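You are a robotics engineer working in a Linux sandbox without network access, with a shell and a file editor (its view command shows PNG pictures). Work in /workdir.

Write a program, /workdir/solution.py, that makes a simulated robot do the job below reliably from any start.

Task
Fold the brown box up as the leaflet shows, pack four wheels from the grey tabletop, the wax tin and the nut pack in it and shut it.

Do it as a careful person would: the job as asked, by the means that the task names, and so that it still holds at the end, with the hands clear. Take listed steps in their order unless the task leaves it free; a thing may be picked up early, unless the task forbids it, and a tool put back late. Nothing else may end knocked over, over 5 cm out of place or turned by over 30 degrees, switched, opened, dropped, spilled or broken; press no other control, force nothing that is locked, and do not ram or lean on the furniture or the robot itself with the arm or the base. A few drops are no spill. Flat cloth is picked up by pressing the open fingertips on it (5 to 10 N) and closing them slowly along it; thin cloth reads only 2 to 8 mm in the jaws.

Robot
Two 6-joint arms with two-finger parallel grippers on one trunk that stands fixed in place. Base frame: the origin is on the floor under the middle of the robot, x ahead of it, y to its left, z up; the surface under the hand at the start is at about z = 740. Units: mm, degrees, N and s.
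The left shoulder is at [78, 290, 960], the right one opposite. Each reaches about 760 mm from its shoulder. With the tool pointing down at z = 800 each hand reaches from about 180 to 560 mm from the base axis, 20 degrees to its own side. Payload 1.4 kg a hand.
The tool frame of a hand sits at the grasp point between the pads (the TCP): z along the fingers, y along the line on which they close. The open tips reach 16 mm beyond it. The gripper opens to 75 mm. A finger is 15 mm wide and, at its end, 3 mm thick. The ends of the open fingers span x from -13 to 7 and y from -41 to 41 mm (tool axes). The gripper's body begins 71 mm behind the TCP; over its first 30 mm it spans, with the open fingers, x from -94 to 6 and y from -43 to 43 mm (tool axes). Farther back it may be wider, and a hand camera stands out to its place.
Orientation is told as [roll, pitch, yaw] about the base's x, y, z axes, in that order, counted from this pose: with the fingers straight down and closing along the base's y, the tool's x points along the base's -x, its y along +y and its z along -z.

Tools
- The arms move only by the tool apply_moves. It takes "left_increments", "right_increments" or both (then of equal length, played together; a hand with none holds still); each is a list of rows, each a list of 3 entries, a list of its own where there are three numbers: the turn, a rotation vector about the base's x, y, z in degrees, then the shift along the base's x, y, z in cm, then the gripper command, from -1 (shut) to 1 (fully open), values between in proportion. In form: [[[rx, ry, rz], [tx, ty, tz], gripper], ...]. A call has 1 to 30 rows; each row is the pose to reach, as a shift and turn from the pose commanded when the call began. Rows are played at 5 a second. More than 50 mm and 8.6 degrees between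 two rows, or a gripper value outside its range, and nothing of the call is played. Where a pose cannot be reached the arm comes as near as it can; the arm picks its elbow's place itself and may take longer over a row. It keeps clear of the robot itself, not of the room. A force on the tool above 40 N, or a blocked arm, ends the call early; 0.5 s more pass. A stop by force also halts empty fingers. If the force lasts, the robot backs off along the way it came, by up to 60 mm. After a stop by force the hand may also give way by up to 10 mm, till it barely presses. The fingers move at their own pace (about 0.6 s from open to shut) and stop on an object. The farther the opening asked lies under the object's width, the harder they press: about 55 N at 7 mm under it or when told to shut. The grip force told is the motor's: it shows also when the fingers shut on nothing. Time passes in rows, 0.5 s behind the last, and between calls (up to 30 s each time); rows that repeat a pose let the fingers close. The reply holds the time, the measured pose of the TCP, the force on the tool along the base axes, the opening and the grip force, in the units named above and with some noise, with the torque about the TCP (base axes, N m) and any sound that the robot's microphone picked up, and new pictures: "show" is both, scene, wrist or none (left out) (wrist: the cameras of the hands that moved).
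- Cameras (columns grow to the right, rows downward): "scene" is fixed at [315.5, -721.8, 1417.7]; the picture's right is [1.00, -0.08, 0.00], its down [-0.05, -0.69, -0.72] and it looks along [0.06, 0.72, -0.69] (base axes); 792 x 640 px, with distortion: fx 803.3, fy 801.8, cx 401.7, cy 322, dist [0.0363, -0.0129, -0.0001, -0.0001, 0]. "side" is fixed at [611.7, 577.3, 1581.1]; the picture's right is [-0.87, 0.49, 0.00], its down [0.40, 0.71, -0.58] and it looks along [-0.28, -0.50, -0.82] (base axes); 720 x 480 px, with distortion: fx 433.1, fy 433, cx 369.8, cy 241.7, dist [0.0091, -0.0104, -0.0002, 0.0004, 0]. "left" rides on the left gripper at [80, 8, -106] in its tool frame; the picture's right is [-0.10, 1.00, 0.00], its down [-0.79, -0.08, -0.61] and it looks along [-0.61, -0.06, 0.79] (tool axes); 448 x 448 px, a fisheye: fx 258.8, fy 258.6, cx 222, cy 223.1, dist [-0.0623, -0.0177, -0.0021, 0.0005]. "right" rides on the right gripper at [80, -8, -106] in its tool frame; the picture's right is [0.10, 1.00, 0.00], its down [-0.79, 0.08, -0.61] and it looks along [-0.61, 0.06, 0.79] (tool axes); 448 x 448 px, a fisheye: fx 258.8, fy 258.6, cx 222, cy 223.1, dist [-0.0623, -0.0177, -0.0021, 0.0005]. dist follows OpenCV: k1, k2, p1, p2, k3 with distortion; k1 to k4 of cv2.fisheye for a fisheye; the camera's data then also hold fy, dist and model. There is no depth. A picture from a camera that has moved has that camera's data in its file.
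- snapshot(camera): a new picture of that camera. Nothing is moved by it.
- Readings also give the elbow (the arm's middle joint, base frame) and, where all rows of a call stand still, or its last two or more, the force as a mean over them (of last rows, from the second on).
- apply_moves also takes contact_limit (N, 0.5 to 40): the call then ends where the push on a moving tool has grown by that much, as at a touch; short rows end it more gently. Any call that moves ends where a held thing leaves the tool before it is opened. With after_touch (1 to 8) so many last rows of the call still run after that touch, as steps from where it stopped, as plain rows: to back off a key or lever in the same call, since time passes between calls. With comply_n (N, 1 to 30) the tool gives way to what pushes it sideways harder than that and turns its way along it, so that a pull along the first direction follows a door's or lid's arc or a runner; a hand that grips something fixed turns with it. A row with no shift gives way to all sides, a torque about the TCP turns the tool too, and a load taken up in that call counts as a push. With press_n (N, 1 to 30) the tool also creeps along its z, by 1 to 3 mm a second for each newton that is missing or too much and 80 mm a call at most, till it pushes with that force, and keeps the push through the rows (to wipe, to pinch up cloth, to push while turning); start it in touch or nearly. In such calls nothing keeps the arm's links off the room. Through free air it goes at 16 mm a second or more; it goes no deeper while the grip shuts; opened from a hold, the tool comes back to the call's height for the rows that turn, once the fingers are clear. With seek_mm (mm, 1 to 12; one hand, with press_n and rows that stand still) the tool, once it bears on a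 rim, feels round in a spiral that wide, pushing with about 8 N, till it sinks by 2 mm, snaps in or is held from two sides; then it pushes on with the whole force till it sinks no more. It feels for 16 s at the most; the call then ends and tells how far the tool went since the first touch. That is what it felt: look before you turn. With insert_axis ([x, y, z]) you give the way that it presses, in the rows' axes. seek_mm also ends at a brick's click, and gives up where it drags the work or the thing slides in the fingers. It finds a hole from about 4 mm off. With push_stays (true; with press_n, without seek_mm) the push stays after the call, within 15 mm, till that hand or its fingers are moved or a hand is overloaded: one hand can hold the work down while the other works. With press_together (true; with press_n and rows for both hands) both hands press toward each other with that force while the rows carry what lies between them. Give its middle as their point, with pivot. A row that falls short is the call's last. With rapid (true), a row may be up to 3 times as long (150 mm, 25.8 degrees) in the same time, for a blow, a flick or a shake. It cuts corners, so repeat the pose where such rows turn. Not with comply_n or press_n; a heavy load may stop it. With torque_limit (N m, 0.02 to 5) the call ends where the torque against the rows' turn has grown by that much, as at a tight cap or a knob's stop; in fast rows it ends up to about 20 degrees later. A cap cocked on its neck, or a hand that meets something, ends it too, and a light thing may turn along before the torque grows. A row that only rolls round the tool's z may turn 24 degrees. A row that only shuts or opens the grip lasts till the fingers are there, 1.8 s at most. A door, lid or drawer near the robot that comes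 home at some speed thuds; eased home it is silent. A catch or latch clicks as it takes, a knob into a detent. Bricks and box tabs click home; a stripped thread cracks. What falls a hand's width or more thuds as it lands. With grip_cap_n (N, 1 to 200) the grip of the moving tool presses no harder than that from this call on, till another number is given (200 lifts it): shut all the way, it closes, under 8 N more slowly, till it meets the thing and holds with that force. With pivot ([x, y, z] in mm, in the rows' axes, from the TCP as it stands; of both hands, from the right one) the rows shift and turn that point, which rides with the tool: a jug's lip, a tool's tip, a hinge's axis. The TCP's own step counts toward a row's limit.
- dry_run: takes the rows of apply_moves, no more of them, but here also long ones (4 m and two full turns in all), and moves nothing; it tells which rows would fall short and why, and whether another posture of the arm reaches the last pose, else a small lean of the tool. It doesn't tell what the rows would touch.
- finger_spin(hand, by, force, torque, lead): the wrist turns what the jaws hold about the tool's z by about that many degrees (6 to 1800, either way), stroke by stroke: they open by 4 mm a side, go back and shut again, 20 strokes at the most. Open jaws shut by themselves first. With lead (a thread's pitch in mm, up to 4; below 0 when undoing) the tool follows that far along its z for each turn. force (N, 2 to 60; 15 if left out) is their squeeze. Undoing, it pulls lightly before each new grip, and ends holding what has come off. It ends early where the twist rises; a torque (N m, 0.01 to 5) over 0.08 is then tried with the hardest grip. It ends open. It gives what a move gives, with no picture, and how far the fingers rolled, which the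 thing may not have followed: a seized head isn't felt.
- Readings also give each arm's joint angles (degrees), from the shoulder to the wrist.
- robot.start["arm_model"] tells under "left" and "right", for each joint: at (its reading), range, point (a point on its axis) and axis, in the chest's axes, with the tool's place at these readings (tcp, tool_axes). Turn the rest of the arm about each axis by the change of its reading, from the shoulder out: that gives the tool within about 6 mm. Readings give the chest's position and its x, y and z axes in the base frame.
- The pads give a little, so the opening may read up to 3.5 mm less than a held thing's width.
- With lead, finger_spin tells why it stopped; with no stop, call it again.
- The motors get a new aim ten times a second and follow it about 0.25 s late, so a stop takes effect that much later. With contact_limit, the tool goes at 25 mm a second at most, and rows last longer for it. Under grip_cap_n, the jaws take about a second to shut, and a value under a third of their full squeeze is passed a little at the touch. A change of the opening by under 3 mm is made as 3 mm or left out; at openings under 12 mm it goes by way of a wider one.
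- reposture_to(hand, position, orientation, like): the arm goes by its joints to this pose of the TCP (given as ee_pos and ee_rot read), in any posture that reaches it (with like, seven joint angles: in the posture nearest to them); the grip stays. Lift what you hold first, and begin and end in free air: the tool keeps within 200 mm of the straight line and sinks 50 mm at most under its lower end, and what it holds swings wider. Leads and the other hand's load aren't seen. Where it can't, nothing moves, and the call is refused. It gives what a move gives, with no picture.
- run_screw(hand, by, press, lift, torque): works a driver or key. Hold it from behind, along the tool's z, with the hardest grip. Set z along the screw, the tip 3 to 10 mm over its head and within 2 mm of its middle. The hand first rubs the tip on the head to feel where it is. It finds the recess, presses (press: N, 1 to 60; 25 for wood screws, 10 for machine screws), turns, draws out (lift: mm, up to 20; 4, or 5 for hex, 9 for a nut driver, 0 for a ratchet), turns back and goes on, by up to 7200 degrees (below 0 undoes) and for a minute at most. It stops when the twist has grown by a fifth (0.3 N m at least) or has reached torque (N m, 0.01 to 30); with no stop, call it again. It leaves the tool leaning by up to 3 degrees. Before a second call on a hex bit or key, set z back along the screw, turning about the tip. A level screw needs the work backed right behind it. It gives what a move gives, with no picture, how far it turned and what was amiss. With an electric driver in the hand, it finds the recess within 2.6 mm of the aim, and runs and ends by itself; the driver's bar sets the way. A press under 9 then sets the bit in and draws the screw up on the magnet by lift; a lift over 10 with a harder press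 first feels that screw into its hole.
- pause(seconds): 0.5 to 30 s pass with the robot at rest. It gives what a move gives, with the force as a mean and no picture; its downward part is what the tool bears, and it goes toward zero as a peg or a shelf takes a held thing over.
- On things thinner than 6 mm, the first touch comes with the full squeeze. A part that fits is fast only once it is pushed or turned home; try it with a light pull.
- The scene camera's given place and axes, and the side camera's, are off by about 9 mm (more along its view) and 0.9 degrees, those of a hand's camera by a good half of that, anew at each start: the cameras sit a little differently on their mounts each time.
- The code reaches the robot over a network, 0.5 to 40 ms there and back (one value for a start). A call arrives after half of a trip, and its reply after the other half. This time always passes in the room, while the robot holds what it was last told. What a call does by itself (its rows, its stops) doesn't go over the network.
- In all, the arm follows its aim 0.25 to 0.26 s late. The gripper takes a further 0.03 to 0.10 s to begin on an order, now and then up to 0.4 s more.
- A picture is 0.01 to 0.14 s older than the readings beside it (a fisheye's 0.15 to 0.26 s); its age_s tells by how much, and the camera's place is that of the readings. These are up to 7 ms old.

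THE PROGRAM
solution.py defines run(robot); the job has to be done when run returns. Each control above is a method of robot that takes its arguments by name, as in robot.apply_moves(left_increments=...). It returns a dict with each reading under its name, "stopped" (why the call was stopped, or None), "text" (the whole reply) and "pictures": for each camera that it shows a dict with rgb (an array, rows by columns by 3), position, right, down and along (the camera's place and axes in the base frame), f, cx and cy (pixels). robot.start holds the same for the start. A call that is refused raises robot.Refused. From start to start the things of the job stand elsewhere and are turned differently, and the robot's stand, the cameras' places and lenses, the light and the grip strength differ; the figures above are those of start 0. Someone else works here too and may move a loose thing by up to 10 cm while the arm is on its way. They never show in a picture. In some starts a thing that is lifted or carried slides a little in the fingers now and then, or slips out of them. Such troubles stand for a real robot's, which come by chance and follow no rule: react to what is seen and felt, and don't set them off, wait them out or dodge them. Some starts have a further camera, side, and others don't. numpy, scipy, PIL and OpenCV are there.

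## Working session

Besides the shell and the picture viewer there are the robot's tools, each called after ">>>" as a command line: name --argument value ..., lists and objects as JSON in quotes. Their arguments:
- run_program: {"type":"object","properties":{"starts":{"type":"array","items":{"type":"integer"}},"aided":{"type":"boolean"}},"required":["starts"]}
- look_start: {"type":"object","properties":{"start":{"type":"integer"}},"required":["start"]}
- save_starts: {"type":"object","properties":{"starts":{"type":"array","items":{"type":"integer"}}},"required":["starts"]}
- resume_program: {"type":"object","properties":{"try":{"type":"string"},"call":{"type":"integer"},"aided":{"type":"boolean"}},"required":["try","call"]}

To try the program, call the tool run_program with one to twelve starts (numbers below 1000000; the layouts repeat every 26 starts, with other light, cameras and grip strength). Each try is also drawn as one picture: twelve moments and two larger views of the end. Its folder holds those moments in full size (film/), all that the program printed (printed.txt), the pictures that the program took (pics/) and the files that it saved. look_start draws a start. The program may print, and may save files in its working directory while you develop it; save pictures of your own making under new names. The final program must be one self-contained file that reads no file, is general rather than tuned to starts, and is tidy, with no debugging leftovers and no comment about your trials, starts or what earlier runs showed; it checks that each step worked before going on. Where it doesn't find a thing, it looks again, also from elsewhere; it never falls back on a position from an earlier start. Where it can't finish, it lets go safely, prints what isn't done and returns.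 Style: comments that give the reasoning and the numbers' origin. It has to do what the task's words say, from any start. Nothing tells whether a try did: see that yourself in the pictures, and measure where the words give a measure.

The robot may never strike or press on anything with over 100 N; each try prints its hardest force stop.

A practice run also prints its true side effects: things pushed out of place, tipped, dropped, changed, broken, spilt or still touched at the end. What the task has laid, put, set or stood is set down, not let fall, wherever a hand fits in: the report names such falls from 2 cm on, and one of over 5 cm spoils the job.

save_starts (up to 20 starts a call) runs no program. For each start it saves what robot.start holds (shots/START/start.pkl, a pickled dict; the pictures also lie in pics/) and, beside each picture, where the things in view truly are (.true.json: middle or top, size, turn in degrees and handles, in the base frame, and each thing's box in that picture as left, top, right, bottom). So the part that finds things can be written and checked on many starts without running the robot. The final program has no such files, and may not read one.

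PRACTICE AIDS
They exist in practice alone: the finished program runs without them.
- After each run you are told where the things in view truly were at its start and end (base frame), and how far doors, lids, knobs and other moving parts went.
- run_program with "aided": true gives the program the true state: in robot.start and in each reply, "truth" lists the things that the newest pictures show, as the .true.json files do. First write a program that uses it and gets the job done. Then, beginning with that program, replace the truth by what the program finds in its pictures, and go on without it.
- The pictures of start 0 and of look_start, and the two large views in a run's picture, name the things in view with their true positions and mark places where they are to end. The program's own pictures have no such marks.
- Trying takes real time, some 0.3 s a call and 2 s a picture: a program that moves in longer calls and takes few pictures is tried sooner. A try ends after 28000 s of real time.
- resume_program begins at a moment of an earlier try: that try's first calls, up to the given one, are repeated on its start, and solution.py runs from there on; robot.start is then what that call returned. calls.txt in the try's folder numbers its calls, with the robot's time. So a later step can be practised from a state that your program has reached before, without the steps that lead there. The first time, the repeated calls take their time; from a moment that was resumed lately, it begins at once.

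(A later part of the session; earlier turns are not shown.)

```bash
cd /workdir; wc -l src/*.py; cat src/d_work.py
```

```text
   243 src/a_geom.py
   501 src/b_see.py
   173 src/c_move.py
   240 src/d_work.py
   221 src/e_pack.py
   536 src/f_fold.py
    61 src/g_job.py
  1975 total


# ---------------------------------------------------------------- small moves and looks

TIP = A([0.0, 0.0, 15.7])           # the middle between the fingers' ends, in tool axes
TIP_EDGE = TIP + 6.7 * X            # their edge on the camera's side, which comes down first when the wrist leans that way
HOME = {"left": A([290.0, 220.0, 960.0]), "right": A([290.0, -380.0, 960.0])}       # out of the cameras' and each other's way
HAND_BALLS = len(hand_spheres(0)) + 2       # the first so many of the arm's balls are its hand and wrist


def heading(hand, place):
    """The direction from the shoulder to that place."""
    x, y, _ = place - SHOULDER[hand]
    return np.degrees(np.arctan2(y, x))


def tool_axes(yaw=0.0, lean=(0, 0)):
    """Fingers down and turned by yaw, then the wrist leant by so many degrees toward +x and +y."""
    return turn([-lean[1], lean[0], 0]) @ turn(yaw * Z) @ DOWN


def leaning(yaw, lean):
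    """Fingers down, the wrist leant toward the camera's side, and all turned by yaw. The jaws stay level."""
    return turn(yaw * Z) @ turn(-lean * Y) @ DOWN


class Worker:
    """What folding and packing have in common: getting about, looking, and trying again."""

    def __init__(self, robot):
        self.belief = Belief()
        self.hands = Hands(robot, self.belief)
        self.fixed_cameras = [name for name in robot.start["pictures"] if name not in SIGN]
        self.last_out = "right"         # the hand that set out last; the other one may be holding the box for it

    def at(self, place, rot, opening, point=TIP, push=(0, 0, 0), panel="floor", angle=None, folds=()):
        """An aim given in the flat blank's coordinates, carried along by that panel (folded to that angle)."""
        angles = {**self.belief.angles(), **dict(folds), **({} if angle is None else {panel: angle})}
        axes, shift = panel_frames(angles, *self.belief.box())[panel]
        return Aim(axes @ A(place, float) + shift, axes @ rot, opening, point, axes @ A(push, float))

    def way(self, vector):
        """From the box's axes to the base's."""
        return self.belief.box()[0] @ A(vector, float)

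    def in_box(self, place):
        rot, origin = self.belief.box()
        return (place - origin) @ rot

    def angle(self, crease):
        return self.belief.angles()[crease]

    def opening(self, hand):
        return self.hands.reply[hand + "_opening"]

    def miss(self, hand):
        """From where the hand is to where it is meant to be."""
        aim = self.hands.aim(hand)
        return aim.place - self.hands.place(hand, aim.point)

    def tightness(self, hand, aim, obstacles=np.zeros((0, 3)), room=0):
        """How much clearance a pose lacks, 0 if none: to the joints' ends, a stretched elbow, the robot's base (kept clear
        below x = 163 and z = 850) and the other arm, all by the readings; to the leaflet's corner, and to the obstacles."""
        joints = inverse(hand, aim.tcp, aim.rot)
        if joints is None:
            return 999
        read = joints - self.belief.joint_error(hand)
        own, other = arm_spheres(hand, read, aim.opening), arm_spheres(OTHER[hand], self.hands.arms[OTHER[hand]].joints, 75)
        apart = (cdist(own[:, :3], other[:, :3]) - own[:, 3:] - other[:, 3]).min()
        x, _, z, radius = own[:HAND_BALLS].T
        base = (np.maximum(x - 163, z - 850) - radius).min()
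        x, y, z, _ = arm_spheres(hand, joints, aim.opening)[:HAND_BALLS].T
        leaflet = (np.maximum(np.interp(y, [30, 130, 400], [600, 550, 490]) + 0.3 * (z - TABLE) - x, 30 - y) - radius).min()
        gap = (cdist(obstacles, np.c_[x, y, z]) - radius).min(initial=room)
        lacks = [3 * (10 - joint_margin(read)), 52 - joints[2], 2 * (20 - base), 3 * (45 - apart), (10 - leaflet) / 4, 3 * (room - gap)]
        return np.maximum(lacks, 0).sum()

    def go(self, hand, *aims, **options):
        self.both({hand: list(aims)}, **options)

    def both(self, paths, yielding=False, **options):
        """Card that yields or snaps through is taken for a lost load or a blow, and stops the call.
        Where that is to be expected, go on from the nearest aim; only a third blow is a real obstacle."""
        first, blows = next(iter(paths)), 0
        for _ in range(8):
            if self.hands.move(paths, **options):
                return
            blows += "left the tool" not in self.hands.trouble
            if not (yielding and self.hands.reply["stopped"]) or blows == 3:
                break
            done = np.argmin([np.linalg.norm(aim.tcp - self.hands.place(first)) for aim in paths[first]])
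            paths = {hand: path[min(done, len(path) - 1):] for hand, path in paths.items()}
        raise Unfinished("a move was stopped: " + self.hands.trouble)

    def travel(self, hand, goal, *then, height=None, **options):
        """Through free air by the joints, which never leaves the arm's reach. The way arches over the whole box,
        or else up to the height given and as much more as keeps the hand off the card."""
        card, start = rim_points(self.belief.frames()), self.hands.aim(hand)
        height = card[:, 2].max() + 70 if height is None else TABLE + height

        def gap(aim):
            return (cdist(card, aim.balls[:, :3]) - aim.balls[:, 3]).min()

        first, last = self.hands.arms[hand].joints_for(start), self.hands.arms[hand].joints_for(goal)
        route, room = [], min(40, gap(start), gap(goal))
        for share in np.linspace(0, 1, 3 + int(np.abs(last - first).max() / 5))[1:-1]:
            tcp, rot = forward(hand, first + share * (last - first) + self.belief.joint_error(hand))[:2]
            aim = Aim(tcp, rot, start.opening + share * (goal.opening - start.opening))
            lift = max(0, min(height, *(end.tcp[2] + 2 * np.linalg.norm((tcp - end.tcp)[:2]) for end in (start, goal))) - tcp[2])
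            lift += next((more for more in range(0, 130, 10) if gap(aim.but((lift + more) * Z)) >= room - 3), 0)
            while lift > 0 and joint_margin(inverse(hand, tcp + lift * Z, rot)) < 3:
                lift = max(0, lift - 5)
            route.append(aim.but(lift * Z))
        if self.is_home(hand):
            self.last_out = hand
        self.go(hand, *route, goal, *then, speed=200, **options)

    def draw_back(self, hand, distance=50, opening=None):
        """Take the push off, so that the fingers don't shoot ahead, then open to that width and draw back along them."""
        aim = self.hands.aim(hand).but(push=0 * Z)
        if opening is not None:
            self.go(hand, aim, aim, aim.but(opening=opening), rest=2, yielding=True)
            aim = aim.but(opening=opening)
        self.go(hand, aim, aim.but(-distance * aim.rot[:, 2]), speed=120, yielding=True)

    def is_home(self, hand, within=30):
        return np.linalg.norm(self.hands.aim(hand).tcp - HOME[hand]) < within

    def go_home(self, hand):
        if not self.is_home(hand, 1):
            self.travel(hand, Aim(HOME[hand], DOWN, 75), grip_cap_n=200)
        self.hands.restate(hand)

    def withdraw(self, hand, distance=50, opening=None):
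        self.draw_back(hand, distance, opening)
        self.go_home(hand)

    def let_go(self):
        """After a mishap: open a little, draw back along the fingers and go home. The hand that holds the box goes
        last, since card that springs back against a finger would else hang on it."""
        for hand in (self.last_out, OTHER[self.last_out]):
            for _ in range(3):
                try:
                    if not self.is_home(hand):
                        self.draw_back(hand, 60, min(75, self.opening(hand) + 20))
                    self.go_home(hand)
                    break
                except Unfinished as trouble:
                    print(f"while the {hand} hand let go, {trouble}")

    def touch(self, hand, aim):
        """Come down on the aim's place and only then push: a blow at speed would stop the arm."""
        free = aim.but(push=0 * Z)
        self.travel(hand, free.but(70 * Z), free.but(12 * Z))
        self.go(hand, free.but(-4 * Z), speed=20)
        self.go(hand, aim.but(-Z))

    # ----- looking

    def look_from(self, hand, aim, **options):
        self.travel(hand, aim, rest=2, show="wrist", **options)
        return self.hands.look([hand])[0]

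    def look_at(self, hand, target, height=170):
        """Point the fingers at the target from the shoulder's side, as near as the box and the other arm allow.
        If the robot ends the move short of that, the view from where the hand got to will do."""
        yaw, card = heading(hand, target), rim_points(self.belief.frames())
        aims = [Aim(target, leaning(yaw + more, lean), 75, (height + rise) / cos(lean) * Z)
                for rise in (0, 60, 120) for more in (0, 35, -35) for lean in (22, 8, 35)]
        try:
            return self.look_from(hand, min(aims, key=lambda aim: self.tightness(hand, aim, card, 60)))
        except Unfinished:
            if self.hands.reply["stopped"]:
                raise
        self.go(hand, self.hands.aim(hand), rest=2, show="wrist")
        return self.hands.look([hand])[0]

    def observe(self, hands=(), creases=()):
        """Find the box anew with the fixed cameras and with these hands, which are free; if need be from higher up
        and farther afield. The hands look between the box's middle and the panels whose creases are to be measured.
        Returns the views."""
        panels = [self.at([*PANELS[name].corners.mean(0), 0], DOWN, 0, panel=name).place for name in creases]
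        middle = self.belief.box()[1]
        target = middle + 0.7 * (np.mean(panels, 0) - middle) if panels else middle
        for height, distance, angle in ((170, 130, 30), (260, 250, 90)):
            views = self.hands.look(self.fixed_cameras)
            for hand in hands:
                views.append(self.look_at(hand, target, height))
                self.go_home(hand)
            self.belief.box_may_have_moved(8, 3)
            if self.belief.track(views, creases, distance, angle):
                return views
        raise Unfinished("the box was not found again in the shape that it should have")

    def find_blank(self):
        """Look at the middle of the table with all cameras, from one pair of places after another."""
        for x, y, z in ((330, 150, 980), (400, 170, 1040), (260, 220, 1020)):
            self.both({hand: [Aim([x, s * y, z], tool_axes(-s * 20), 75)] for hand, s in SIGN.items()}, speed=150, rest=2, show="both")
            views = self.hands.look(SIGN)
            for view in views:
                self.belief.measure_fingertips(view)
                self.go_home(view.name)
            views += self.hands.look(self.fixed_cameras)
            self.belief.assume_box(400, 0, 0, 30, 6)        # the search goes out from the middle of the table
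            if self.belief.track(views, distance=300, angle=60):
                return
        raise Unfinished("the flat box was not found")

    def survey(self):
        """Find the flat blank, and measure each arm's errors on it in three postures that differ in all joints."""
        self.find_blank()
        for hand, s in SIGN.items():
            for place, yaw, lean in (((60, s * 20, 110), -s * 60, (0, 0)), ((50, s * 90, 90), s * 20, (0, s * 25)),
                                     ((110, s * 40, 130), 0, (-15, 0))):
                aim = self.at(place, tool_axes(yaw, lean), 75, (0, 0, 0))
                inward = -turn(heading(hand, aim.place) * Z) @ X
                aims = [aim.but(shift * inward) for shift in range(0, 300, 20)]
                view = self.look_from(hand, min(aims, key=lambda aim: self.tightness(hand, aim)))
                self.belief.measure_fingertips(view)
                self.belief.fit([view])
            self.go_home(hand)

    # ----- trying again

    def recover(self, trouble):
        print("trying again, since", trouble)
        self.let_go()

    def attempt(self, step, done, creases=(), tries=4):
        """Do a step, which begins and ends with the hands clear, and look. Do it again while it isn't done."""
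        for _ in range(tries):
            if done():
                return
            try:
                step()
            except Unfinished as trouble:
                self.recover(trouble)
            self.observe(SIGN, creases)
        if not done():
            raise Unfinished(f"it did not work in {tries} tries")
```

```bash
cd /workdir; cat src/e_pack.py
```

```text
# ---------------------------------------------------------------- moving the wheels, the tin and the pack

HOVER = 70 * Z          # a thing lifted so far clears the walls by 20 mm
GRIP_LEAN = 20          # a finger has one straight and one 45 degree edge; leant so, it is narrow both ways
PARKING_LEANS = (GRIP_LEAN, 32, 42, -8)     # more for a thing far off, less for one by the robot's base
# Places beside the room that the box sweeps while it is folded, and within easy reach.
PARKING = {"left": [(x, y) for x in range(290, 451, 20) for y in range(240, 401, 20) if x + y / 4 <= 510],
           "right": [(x, y) for x in range(335, 436, 20) for y in range(-490, -409, 20)]}
# In the box (inside: x -73.5 to 77, y +-110): the wings need 6 mm along the sides, the flap 4 mm along the front
# wall, and a finger 15 mm beside each thing. Name, x, y and the hand's yaw.
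PACKING = [("wheel", 38, -58, 0), ("wheel", -28, -58, 0), ("wheel", 38, 58, 0), ("wheel", -28, 58, 0),
           ("wax tin", -25, 0, 90), ("nut pack", 38, 0, 90)]


def gripping(place, yaw, lean, opening):
    """The fingers' ends 9 mm above the underside of a thing that stands there."""
    rot = leaning(yaw, lean)
    return Aim(place, rot, opening, TIP - 9 * rot[2])


def in_the_way(thing):
    """Whether it lies in the room that the box and the hands sweep at the places where it is folded."""
    x, y, _ = thing.place
    return y < 225 if KINDS[thing.name].hand == "left" else y > np.interp(x, [400, 480], [-380, -420])


class Packer(Worker):
    """Finds the loose things, moves them aside, and later into the box."""

    def __init__(self, robot):
        super().__init__(robot)
        self.tried_grips = []       # a grip that failed is not chosen again while there is another
        self.carried = {}           # for a hand that carries a thing, the grip with which it took it
        self.laid = []              # the places in the box where a thing was set down; one that fell there is laid anew

    def is_inside(self, thing):
        return (np.abs(self.in_box(thing.place)[:2]) < [HALF_X, HALF_Y]).all()

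    def sight(self, views, base=TABLE):
        return [thing for view in views for name in KINDS for thing in find_things(view, name, base)]

    def search(self, hand, enough):
        """Look over that hand's side of the table, from one place after another, till enough is seen."""
        s, things = SIGN[hand], []
        for x, y in ((400, 250 * s - 50), (300, 300 * s - 50), (520, 200 * s - 50), (380, -30), (400, 420 * s)):
            things += self.sight([self.look_at(hand, A([x, y, TABLE]), 220)])
            if not enough(merged(things)):
                things += self.sight(self.hands.look(self.fixed_cameras))
            if enough(merged(things)):
                return merged(things)
        raise Unfinished(f"not all things for the {hand} hand were found")

    def obstacles(self, things, but):
        """Points on the box and on all things but that one."""
        rims = [thing.rim() for thing in things if np.linalg.norm(thing.place - but.place) > 25]
        return np.vstack([rim_points(self.belief.frames()), *rims])

    def plan_grip(self, thing, things, leans, lengthwise=False):
        """The tightness, yaw, lean and opening of the roomiest grip on a thing."""
        hand, (length, width, _) = KINDS[thing.name].hand, KINDS[thing.name].size
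        natural, obstacles = heading(hand, thing.place), self.obstacles(things, thing)
        yaws = np.arange(0, 360, 10) if length == width else thing.yaw + 90 + np.arange(0, 360, 180 if lengthwise else 90)
        opening = length + 12 if self.is_inside(thing) else 75      # there is little room in the box

        def cost(yaw, lean):
            grip = gripping(thing.place, yaw, lean, opening)
            tight = max(self.tightness(hand, grip, obstacles, 10), self.tightness(hand, grip.but(HOVER)))
            failed = sum(np.linalg.norm(old.place - grip.place) < 15 and np.linalg.norm(turn_vector(old.rot @ grip.rot.T)) < 16
                         for old in self.tried_grips)
            return tight + 8 * failed + (1 - cos(yaw - natural)) + abs(lean - GRIP_LEAN) / 10

        return min((cost(yaw, lean), yaw, lean, opening) for yaw in yaws for lean in leans)

    def pick(self, thing, things, leans, lengthwise=False):
        """Hover over a thing, look again and take it. Returns the hand's lean, and its yaw less the thing's."""
        hand, size = KINDS[thing.name].hand, KINDS[thing.name].size
        for _ in range(3):
            _, yaw, lean, opening = self.plan_grip(thing, things, leans, lengthwise)
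            seen = self.sight([self.look_from(hand, gripping(thing.place, yaw, lean, opening).but(HOVER), height=100)], thing.place[2])
            near = [other for other in seen if other.name == thing.name and np.linalg.norm(other.place - thing.place) < 40]
            if not near:
                raise Unfinished(f"the {thing.name} is no longer where it was seen")
            expected, thing, things = thing, merged(near)[0], merged(seen + things)
            swing = 0 if size[0] == size[1] else (thing.yaw - expected.yaw + 90) % 180 - 90
            if np.linalg.norm(thing.place - expected.place) < 15 and abs(swing) < 15 and thing.doubt < 5:
                break       # it was seen well, and the grip that was planned still suits it
        grip = gripping(thing.place, yaw + swing, lean, opening)
        self.tried_grips.append(grip)
        self.go(hand, grip.but(35 * Z), speed=100)
        self.go(hand, grip, speed=30, rest=1)
        if self.miss(hand)[2] < -5:
            raise Unfinished(f"a finger landed on something beside the {thing.name}")
        self.go(hand, grip.but(opening=0), grip_cap_n=25, rest=5)       # many times the weight, yet easy on tin and pack
        if not size[1] - 7 < self.opening(hand) < size[0] + 3:          # the pads give by up to 3.5 mm, and so may the thing
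            raise Unfinished(f"the {thing.name} is not between the jaws")
        self.carried[hand] = grip.but(opening=0)
        self.go(hand, grip.but(HOVER, opening=0), speed=100)
        if self.opening(hand) < size[1] - 7:
            raise Unfinished(f"the {thing.name} slipped out of the jaws")
        self.tried_grips.pop()
        return lean, yaw + swing - thing.yaw

    def set_down(self, hand, aim):
        """Lower what the hand holds till it stands, and leave it."""
        self.go(hand, aim.but(HOVER), aim.but(35 * Z), speed=100)
        self.go(hand, aim.but(-2 * Z), speed=30, rest=1)        # 2 mm is how well the hand's height is known
        free = aim.but(place=self.hands.place(hand, aim.point), opening=self.opening(hand) + 10)
        self.go(hand, free, rest=2)
        del self.carried[hand]
        self.go(hand, free.but(HOVER), speed=100)

    def let_go(self):
        """What a hand still carries goes back where it came from."""
        for hand, grip in list(self.carried.items()):
            try:
                if self.opening(hand) > 15:
                    self.travel(hand, grip.but(HOVER), height=100)
                    self.set_down(hand, grip)
            except Unfinished as trouble:
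                print(f"while the {hand} hand put its load back, {trouble}")
        self.carried = {}
        super().let_go()

    def park(self, thing, things):
        """Move a thing to the nearest free place at the side. The pack is left lengthwise between the jaws of an unturned hand."""
        hand, (length, width, _) = KINDS[thing.name].hand, KINDS[thing.name].size
        others = A([other.place for other in things if other is not thing] + [np.zeros(3)])
        places = np.insert(A(PARKING[hand], float), 2, TABLE, axis=1)
        crowding = np.maximum(90 - cdist(places, others).min(1), 0)     # at 90 mm, open jaws fit between two wheels
        place = places[np.argmin(np.linalg.norm(places - thing.place, axis=1) + 20 * crowding)]
        lean, twist = self.pick(thing, things, PARKING_LEANS)
        best = heading(hand, place) + (0 if length == width or abs(sin(twist)) > 0.7 else 90)
        aims = [gripping(place, best + more, lean, 75) for more in sorted(range(-120, 121, 15), key=abs)]
        aim = min(aims, key=lambda aim: self.tightness(hand, aim, self.obstacles(things, thing), 10)).but(opening=0)
        self.travel(hand, aim.but(HOVER), height=100)
        self.set_down(hand, aim)

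    def clear_table(self):
        """Put the things aside that lie where the box is folded, or so far off that the hand must lean to reach them."""
        for hand in SIGN:
            counts = {name: kind.count for name, kind in KINDS.items() if kind.hand == hand}
            for _ in range(12):
                things = self.search(hand, lambda seen: sum(thing.name in counts for thing in seen) == sum(counts.values()))
                awkward = [thing for thing in things if thing.name in counts
                           and (in_the_way(thing) or self.plan_grip(thing, [], [GRIP_LEAN], True)[0] > 10)]
                if not awkward:
                    break
                try:
                    self.park(min(awkward, key=lambda thing: self.plan_grip(thing, things, PARKING_LEANS)[0]), things)
                except Unfinished as trouble:
                    self.recover(trouble)
            else:
                raise Unfinished("the table could not be cleared for folding")
            self.go_home(hand)

    def contents(self):
        """What lies in the box. Only the hands' cameras look steeply enough over its walls."""
        views = [view for view in self.observe(SIGN) if view.name in SIGN]
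        return merged([thing for thing in self.sight(views, TABLE + CARD) if self.is_inside(thing) and thing.doubt < 8])

    def fills(self, thing, place):
        """Whether it lies at that place, and at least 3 mm clear of where the lid's flap and wings come down."""
        rim = self.in_box(thing.rim())
        return (thing.name == place[0] and np.linalg.norm(self.in_box(thing.place)[:2] - place[1:3]) < 14
                and rim[:, 0].min() > -67 and np.abs(rim[:, 1]).max() < 101)

    def put_in(self, thing, things, place):
        """Carry a thing to above its place, find the box anew from there, and set it down."""
        hand, (name, x, y, yaw) = KINDS[thing.name].hand, place
        self.pick(thing, things, [GRIP_LEAN], True)
        aim = gripping(self.at((x, y, CARD), DOWN, 0).place, self.belief.x[YAW] + yaw, GRIP_LEAN, 0)
        view = self.look_from(hand, aim.but(HOVER), height=100)
        self.belief.box_may_have_moved(2, 0.5)
        self.belief.track([view])
        # The thing may have slid in the fingers: aim with its middle as the camera sees it now.
        expected, point = self.hands.place(hand, aim.point), aim.point
        for held in find_things(view, name, expected[2]):
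            if held.doubt < 4 and np.linalg.norm(held.place - expected) < 20:
                point = aim.point + (held.place - expected) @ aim.rot
        self.set_down(hand, aim.but(place=self.at((x, y, CARD), DOWN, 0).place, point=point))
        self.laid.append(place)

    def pack_next(self, inside, free):
        """First put right what lies astray in the box, else fetch the thing for the first free place."""
        for thing in inside:
            places = [place for place in free if place[0] == thing.name]
            if places and not any(self.fills(thing, place) for place in self.laid):
                self.put_in(thing, inside, min(places, key=lambda place: np.linalg.norm(self.in_box(thing.place)[:2] - place[1:3])))
                return
        name = free[0][0]

        def loose(things):
            return [thing for thing in things if thing.name == name and not self.is_inside(thing)]

        def tightness(thing):
            return self.plan_grip(thing, things, [GRIP_LEAN], True)[0]

        things = self.search(KINDS[name].hand, loose)
        thing = min(loose(things), key=tightness)
        if tightness(thing) > 40:       # it can't be taken there with the grip that the box asks for
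            self.park(thing, things)
        else:
            self.put_in(thing, things, free[0])

    def pack(self):
        """One thing after another, till a look into the box shows all six in their places."""
        for _ in range(16):
            inside = self.contents()
            self.laid = [place for place in self.laid if any(self.fills(thing, place) for thing in inside)]
            free = [place for place in PACKING if place not in self.laid]
            if not free:
                return
            try:
                self.pack_next(inside, free)
                for hand in SIGN:
                    self.go_home(hand)
            except Unfinished as trouble:
                self.recover(trouble)
        raise Unfinished("still to be packed: " + ", ".join(place[0] for place in free))
```

```bash
cd /workdir; cat src/c_move.py; cat dev/fake.py; cat dev/reach_fit.py
```

```text
# ---------------------------------------------------------------- moving the hands

def grip_command(opening):
    return float(np.clip(opening / 37.5 - 1, -1, 1))


class Aim:
    """Where a hand is truly to be: a point of the tool at a place, pushing with a force (N) there."""

    def __init__(self, place, rot, opening, point=(0, 0, 0), push=(0, 0, 0)):
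        self.place, self.rot, self.opening = A(place, float), rot, opening
        self.point, self.push = A(point, float), A(push, float)

    @property
    def tcp(self):
        return self.place - self.rot @ self.point

    @property
    def balls(self):
        balls = hand_spheres(self.opening)
        return np.c_[balls[:, :3] @ self.rot.T + self.tcp, balls[:, 3]]

    @property
    def lowest(self):
        return (self.balls[:, 2] - self.balls[:, 3]).min()

    def but(self, shift=(0, 0, 0), **changes):
        """The same aim, shifted or with some fields changed."""
        fields = dict(place=self.place + shift, rot=self.rot, opening=self.opening, point=self.point, push=self.push)
        return Aim(**{**fields, **changes})

    def turned(self, vector, centre):
        swing = turn(vector)
        return self.but(place=centre + swing @ (self.place - centre), rot=swing @ self.rot)

    def toward(self, goal, share):
        start = self.tcp + self.rot @ goal.point
        return Aim(start + share * (goal.place - start), turn(share * turn_vector(goal.rot @ self.rot.T)) @ self.rot,
                   self.opening + share * (goal.opening - self.opening), goal.point, self.push + share * (goal.push - self.push))


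class Arm:
    """Turns true aims into commands: undoes the reading error, and leads by friction and by the push wanted."""

    def __init__(self, hand, belief, reply):
        self.hand, self.belief = hand, belief
        self.restart(reply, reply[hand + "_opening"])

    def restart(self, reply, opening):
        """At the start and after a stop the robot's command is where the arm stands."""
        self.command = read_pose(reply, self.hand)
        self.joints, self.lead = read_joints(reply, self.hand), np.zeros(6)
        self.aim = Aim(*self.true_pose(reply), opening)

    def true_pose(self, reply):
        joints = inverse(self.hand, *read_pose(reply, self.hand))
        joints = read_joints(reply, self.hand) if joints is None else joints
        return forward(self.hand, joints + self.belief.joint_error(self.hand))[:2]

    def joints_for(self, aim):
        joints = inverse(self.hand, aim.tcp, aim.rot)
        if joint_margin(joints) < -6:       # the readings may be off by that much, so a little beyond the range may do
            raise Unfinished(f"the {self.hand} hand does not reach {aim.tcp.round()}")
        return joints - self.belief.joint_error(self.hand)

    def force_for(self, miss):
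        """The push that it takes to move the aim's point so much farther against the joints' give."""
        _, _, pivots, axes = forward(self.hand, self.joints)
        levers = np.cross(axes, self.aim.place - pivots)
        return np.linalg.solve(levers.T @ (levers / JOINT_STIFFNESS[:, None]) / 1000, miss)

    def command_for(self, aim, joints):
        """Each joint is led by its friction in the way that it moves, and by its give under the push."""
        self.lead = np.clip(self.lead + 4 * (joints - self.joints), -JOINT_LAG, JOINT_LAG)
        self.joints, self.aim = joints, aim
        _, _, pivots, axes = forward(self.hand, joints + self.belief.joint_error(self.hand))
        torques = rows_dot(np.cross(aim.place - pivots, aim.push), axes) / 1000
        wanted = joints + self.lead + np.degrees(torques / JOINT_STIFFNESS)
        return *forward(self.hand, np.clip(wanted, JOINT_RANGE[:, 0], JOINT_RANGE[:, 1]))[:2], aim.opening


class Hands:
    """Plays paths of aims on the robot, and keeps its newest reply."""

    def __init__(self, robot, belief):
        self.robot, self.belief, self.reply, self.trouble = robot, belief, robot.start, None
        self.arms = {hand: Arm(hand, belief, self.reply) for hand in SIGN}
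        self.stopped, self.clicks = set(), 0

    def aim(self, hand):
        return self.arms[hand].aim

    def place(self, hand, point=(0, 0, 0)):
        """Where that point of the tool truly is now."""
        tcp, rot = self.arms[hand].true_pose(self.reply)
        return tcp + rot @ A(point, float)

    def move(self, paths, speed=60, rest=0, show="none", **options):
        """Take each hand through its aims, in step, at up to speed mm/s. Returns whether nothing stopped them."""
        aims = {hand: [self.aim(hand)] for hand in paths}
        for k in range(max(map(len, paths.values()))):
            legs = {hand: (aims[hand][-1], path[min(k, len(path) - 1)]) for hand, path in paths.items()}
            count = int(np.ceil(max(self.rows_needed(*leg, speed) for leg in legs.values())))
            for hand, (start, goal) in legs.items():
                aims[hand] += [start.toward(goal, i / count) for i in range(1, count + 1)]
        joints = {hand: [self.arms[hand].joints_for(aim) for aim in aims[hand][1:]] for hand in paths}      # all must be in reach
        rows = {hand: list(map(self.arms[hand].command_for, aims[hand][1:], joints[hand])) for hand in paths}
        return self.play({hand: rows[hand] + rows[hand][-1:] * rest for hand in paths}, show, options)

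    @staticmethod
    def rows_needed(start, goal, speed):
        """At five rows a second; a row adds at most 5 N, 7 degrees and the 25 mm that the jaws manage in that time."""
        return max(1, np.linalg.norm(goal.tcp - start.tcp) / (speed / 5), np.linalg.norm(goal.push - start.push) / 5,
                   np.linalg.norm(turn_vector(goal.rot @ start.rot.T)) / min(7, speed / 10), abs(goal.opening - start.opening) / 25)

    def play(self, rows, show, options):
        """Send the rows, split so that no step passes 50 mm or 8.6 degrees and no call has over 30."""
        fine, last = {hand: [] for hand in rows}, {hand: self.arms[hand].command for hand in rows}
        for k in range(len(next(iter(rows.values())))):
            steps = {hand: (rows[hand][k][0] - last[hand][0], turn_vector(rows[hand][k][1] @ last[hand][1].T)) for hand in rows}
            parts = 1 + int(max(max(np.linalg.norm(shift) / 45, np.linalg.norm(swing) / 8) for shift, swing in steps.values()))
            for hand, (shift, swing) in steps.items():
                fine[hand] += [(last[hand][0] + shift * i / parts, turn(swing * i / parts) @ last[hand][1], rows[hand][k][2])
                               for i in range(1, parts + 1)]
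                last[hand] = rows[hand][k]
        total = len(next(iter(fine.values())))
        for first in range(0, total, 30):
            call = {}
            for hand in fine:
                tcp, rot = self.arms[hand].command
                call[hand + "_increments"] = [[turn_vector(r @ rot.T).tolist(), ((p - tcp) / 10).tolist(), grip_command(opening)]
                                              for p, r, opening in fine[hand][first:first + 30]]
                self.arms[hand].command = fine[hand][first:first + 30][-1][:2]
            self.trouble = self.send(**call, show=show if first + 30 >= total else "none", **options)
            if self.trouble:
                self.stopped = set(SIGN)
                for hand, arm in self.arms.items():
                    arm.restart(self.reply, fine[hand][first][2] if hand in fine else arm.aim.opening)
                return False
        return True

    def send(self, **call):
        """Returns why the call ended early, if it did."""
        try:
            self.reply = self.robot.apply_moves(**call)
        except self.robot.Refused as refusal:
            return f"it was refused ({refusal})"
        self.clicks += str(self.reply.get("heard")).count("click")
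        return self.reply["stopped"] or "; ".join(line for line in self.reply["text"].splitlines() if "out of reach" in line)

    def restate(self, hand):
        """Rows count from the robot's command, which after a stop is known only roughly. A move by the joints,
        in free air and to where the hand is meant to be anyway, sets it exactly. If refused, it waits for next time."""
        if hand in self.stopped:
            tcp, rot = self.arms[hand].command
            angles = Rotation.from_matrix(rot @ DOWN.T).as_euler("xyz", degrees=True)
            with suppress(self.robot.Refused):
                self.reply = self.robot.reposture_to(hand=hand, position=tcp.tolist(), orientation=angles.tolist(),
                                                     like=self.reply[hand + "_joint angles"])
                self.stopped.remove(hand)

    def look(self, names):
        """New views from these cameras, taken at rest."""
        views = []
        for name in names:
            if name not in self.reply["pictures"]:
                self.reply = {**self.reply, "pictures": {**self.reply["pictures"], **self.robot.snapshot(camera=name)["pictures"]}}
            if name in SIGN:
                self.belief.arm_has_moved(name, read_joints(self.reply, name))
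            views.append(self.belief.view(name, self.reply))
        return views
# kinematic stand-in: python3 dev/fake.py STARTS [first last] [-v]   (runs src on true layouts; reports tight clearances)
import sys,types,os,glob,json,pickle
sol=types.ModuleType('s'); exec(compile(open('solution.py').read(),'solution.py','exec'),sol.__dict__)
globals().update({k:v for k,v in sol.__dict__.items() if not k.startswith('__') and k!='print'}); sol.FAKE=True
class Fake:
    Refused=KeyError
    def __init__(s,st):
        s.c={h:read_pose(st,h) for h in SIGN}; s.w={h:75 for h in SIGN}; s.t=0; s.m={}; s.start=s.reply(); s.calls=0; s.d=None; s.seen=set()
    def reply(s):
        r={'time':s.t,'stopped':None,'text':'','pictures':{}}
        for h,(p,R) in s.c.items():
            q=inverse(h,p,R)
            r.update({h+'_ee_pos':p,h+'_ee_rot':Rotation.from_matrix(R@DOWN.T).as_euler('xyz',degrees=True),h+'_opening':max(s.w[h],2),h+'_ft_force':[0,0,0],h+'_joint angles':np.insert(q if q is not None else np.zeros(6),2,0)})
        return r
    def pause(s,seconds): s.t+=seconds; return s.reply()
    def apply_moves(s,show=None,**kw):
        c0=dict(s.c); inc={h:kw[h+'_increments'] for h in SIGN if h+'_increments' in kw}; s.calls+=1
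        f=sys._getframe(1); names=[]
        while f: names.append(f.f_code.co_name); f=f.f_back
        free='travel' in names; rim=rim_points(s.d.b.frames())
        for k in range(len(next(iter(inc.values())))):
            for h,rows in inc.items():
                r,t,g=rows[k]; s.c[h]=(c0[h][0]+10*A(t),turn(r)@c0[h][1]); s.w[h]=(g+1)*37.5
            s.t+=.2; B={}
            for h in SIGN:
                q=inverse(h,*s.c[h])
                if q is None: s.m['reach']=-99; continue
                B[h]=arm_spheres(h,q,s.w[h])
                if h in inc:
                    b=B[h]; n=HAND_BALLS
                    s.low('joint',min((q-JOINT_RANGE[:,0]).min(),(JOINT_RANGE[:,1]-q).min())); s.low('elbow',q[2]-20)
                    s.low('body',(np.hypot(np.maximum(b[:n,0]-163,0),np.maximum(b[:n,2]-850,0))-b[:n,3]).min())
                    s.low('table',(b[b[:,3]>12,2]-b[b[:,3]>12,3]).min()-740)
                    s.low('easel',(np.maximum(np.interp(b[:,1],[30,130,400],[600,550,490])+.3*(b[:,2]-740)-b[:,0],30-b[:,1])-b[:,3]).min())
                    if free: s.low('box',(cdist(rim,b[:,:3])-b[:,3]).min())
                    if THINGS and s.d.stage not in(1,14): s.low('things',(cdist(np.vstack([t.rim() for t in THINGS]),b[:,:3])-b[:,3]).min())
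            if len(B)==2: s.low('hands',(cdist(B['left'][:,:3],B['right'][:,:3])-B['left'][:,3:]-B['right'][:,3]).min())
        s.t+=.5; return {**s.reply(),'heard':'click' if 'lock_front_wall' in names else ''}
    def low(s,k,v): s.m[k]=min(s.m.get(k,1e9),v)
    def report(s,d,paths,f):
        lim=dict(joint=4,elbow=12,body=10,table=8,easel=0,hands=18,reach=0,box=3,things=8)
        bad={k:round(v) for k,v in s.m.items() if v<lim[k] or '-v' in sys.argv}
        if bad: print('    %s:%d'%(f.f_code.co_name,f.f_lineno),list(paths),bad)
        s.m={}
sol.Arm.force_for=lambda s,m:np.zeros(3)
sol.Worker.miss=lambda s,h:np.zeros(3)
sol.Hands.look=lambda s,names:[types.SimpleNamespace(name=n) for n in names]
sol.Belief.fit=lambda s,v:[1]; sol.Belief.measure_fingertips=lambda s,v:1; sol.find_things=lambda *a:[]
def track(s,*a,**k):
    if k.get('distance',0)>200: s.x[POSE]=BOX
    return 1
sol.Belief.track=track
sol.Packer.sight=lambda s,v,base=0:list(THINGS)
def opening(s,h):
    L=sys._getframe(1).f_locals
    return L['thickness'] if 'thickness' in L else L['size'][1] if 'size' in L else 50
sol.Worker.opening=opening
pick=sol.Packer.pick
def mypick(s,thing,things,*a):
    g=s.plan_grip(thing,things,*a); r=pick(s,thing,things,*a); s.held=thing,r; s.txt='%s %s %s'%(thing.name,fmt(thing.place[:2]),fmt(g[:3])); return r
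sol.Packer.pick=mypick; sd=sol.Packer.set_down
def mysd(s,hand,aim):
    t,(lean,tw)=s.held; yaw=np.degrees(np.arctan2(-aim.rot[0,1],aim.rot[1,1]))
    THINGS[[i for i,o in enumerate(THINGS) if o is t][0]]=Thing(t.name,aim.place,yaw-tw,1); print('  ',s.txt,'->',fmt(aim.place[:2]),'%.0f'%yaw); return sd(s,hand,aim)
sol.Packer.set_down=mysd
args=[a for a in sys.argv[1:] if a!='-v']
for start in eval(args[0]):
    T={}
    for f in glob.glob(f'shots/{start}/pics/*.true.json'):
        for t in json.load(open(f))['things']:
            if 'centre' in t and 'moves' not in t: T[(t['name'],tuple(t['centre']))]=t
    THINGS=[Thing(n,A([*c[:2],TABLE]),t['yaw'],1) for (n,c),t in T.items() if n in KINDS]
    BOX=[[*c[:2],t['yaw']+90] for (n,c),t in T.items() if n=='brown box'][0]
    r=Fake(pickle.load(open(f'shots/{start}/start.pkl','rb'))); d=r.d=sol.Dev(r); print('start',start,BOX)
    for i,(name,step) in enumerate(d.plan()):
        d.stage=i
        if len(args)>1 and i>int(args[1]): break
        if len(args)==1: print(' ==',i,name,'t=%.0f calls=%d'%(r.t,r.calls))
        if i==6 and os.environ.get('SPRUNG'):
            for n,a in zip(FRONT_CREASES,eval(os.environ['SPRUNG'])): d.b.assume_crease(n,a,1)
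        try: step()
        except Unfinished as e: print('FAILED',name,e); break
    print(' t=%.0f calls=%d'%(r.t,r.calls))
import pickle,re,glob,sys
sys.path.insert(0,'/workdir')
from solution import *
d=pickle.load(open(glob.glob('runs/071*/reach.pkl')[0],'rb'))
R=[]
for hand,place,yaw,lean,q,v,t in d:
    b=arm_spheres(hand,q,75); h=b[:HAND_BALLS]; x,y,z,r=h.T
    base=(np.maximum(x-163,z-850)-r); 
    col=np.hypot(x-60,y-300*SIGN[hand])-r
    pts=forward(hand,q)[2]
    up=np.linspace(pts[1],pts[2],20); ua=(cdist(h[:,:3],up)-r[:,None]).min(1)
    m=re.search(r'short by ([\d.]+) mm',t)
    k=col.argmin()
    R.append((float(m.group(1)) if m else 0,base.min(),col.min(),ua.min(),z[k],k,base.argmin(),ua.argmin(),yaw,lean,place[0],place[1],place[2]))
R=A(R); np.save('dev/reach.npy',R)
bad=R[:,0]>0
def table(i,j,ei,ej,m=None):
    m=np.ones(len(R),bool) if m is None else m
    print('      '+''.join('%8d'%e for e in ej[:-1]))
    for a,b in zip(ei,ei[1:]):
        print('%5d '%a+''.join('%8s'%('%d/%d'%((bad&k).sum(),k.sum()) if k.any() else '') for c,e in zip(ej,ej[1:]) for k in [m&(R[:,i]>=a)&(R[:,i]<b)&(R[:,j]>=c)&(R[:,j]<e)]))
print('rows base, cols column'); table(1,2,[-5,0,5,10,15,20,30,200],[-30,10,20,30,40,50,55,60,65,70,80,100,300])
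print('base>12: rows z of the nearest ball, cols column'); table(4,2,[700,860,880,900,920,940,960,980,1000,1100],[-30,10,20,30,40,50,55,60,65,70,80,100,300],R[:,1]>12)
print('base>12: rows upper arm'); table(3,2,[-30,20,30,40,50,60,70,80,300],[-30,10,20,30,40,50,55,60,65,70,80,100,300],R[:,1]>12)
```

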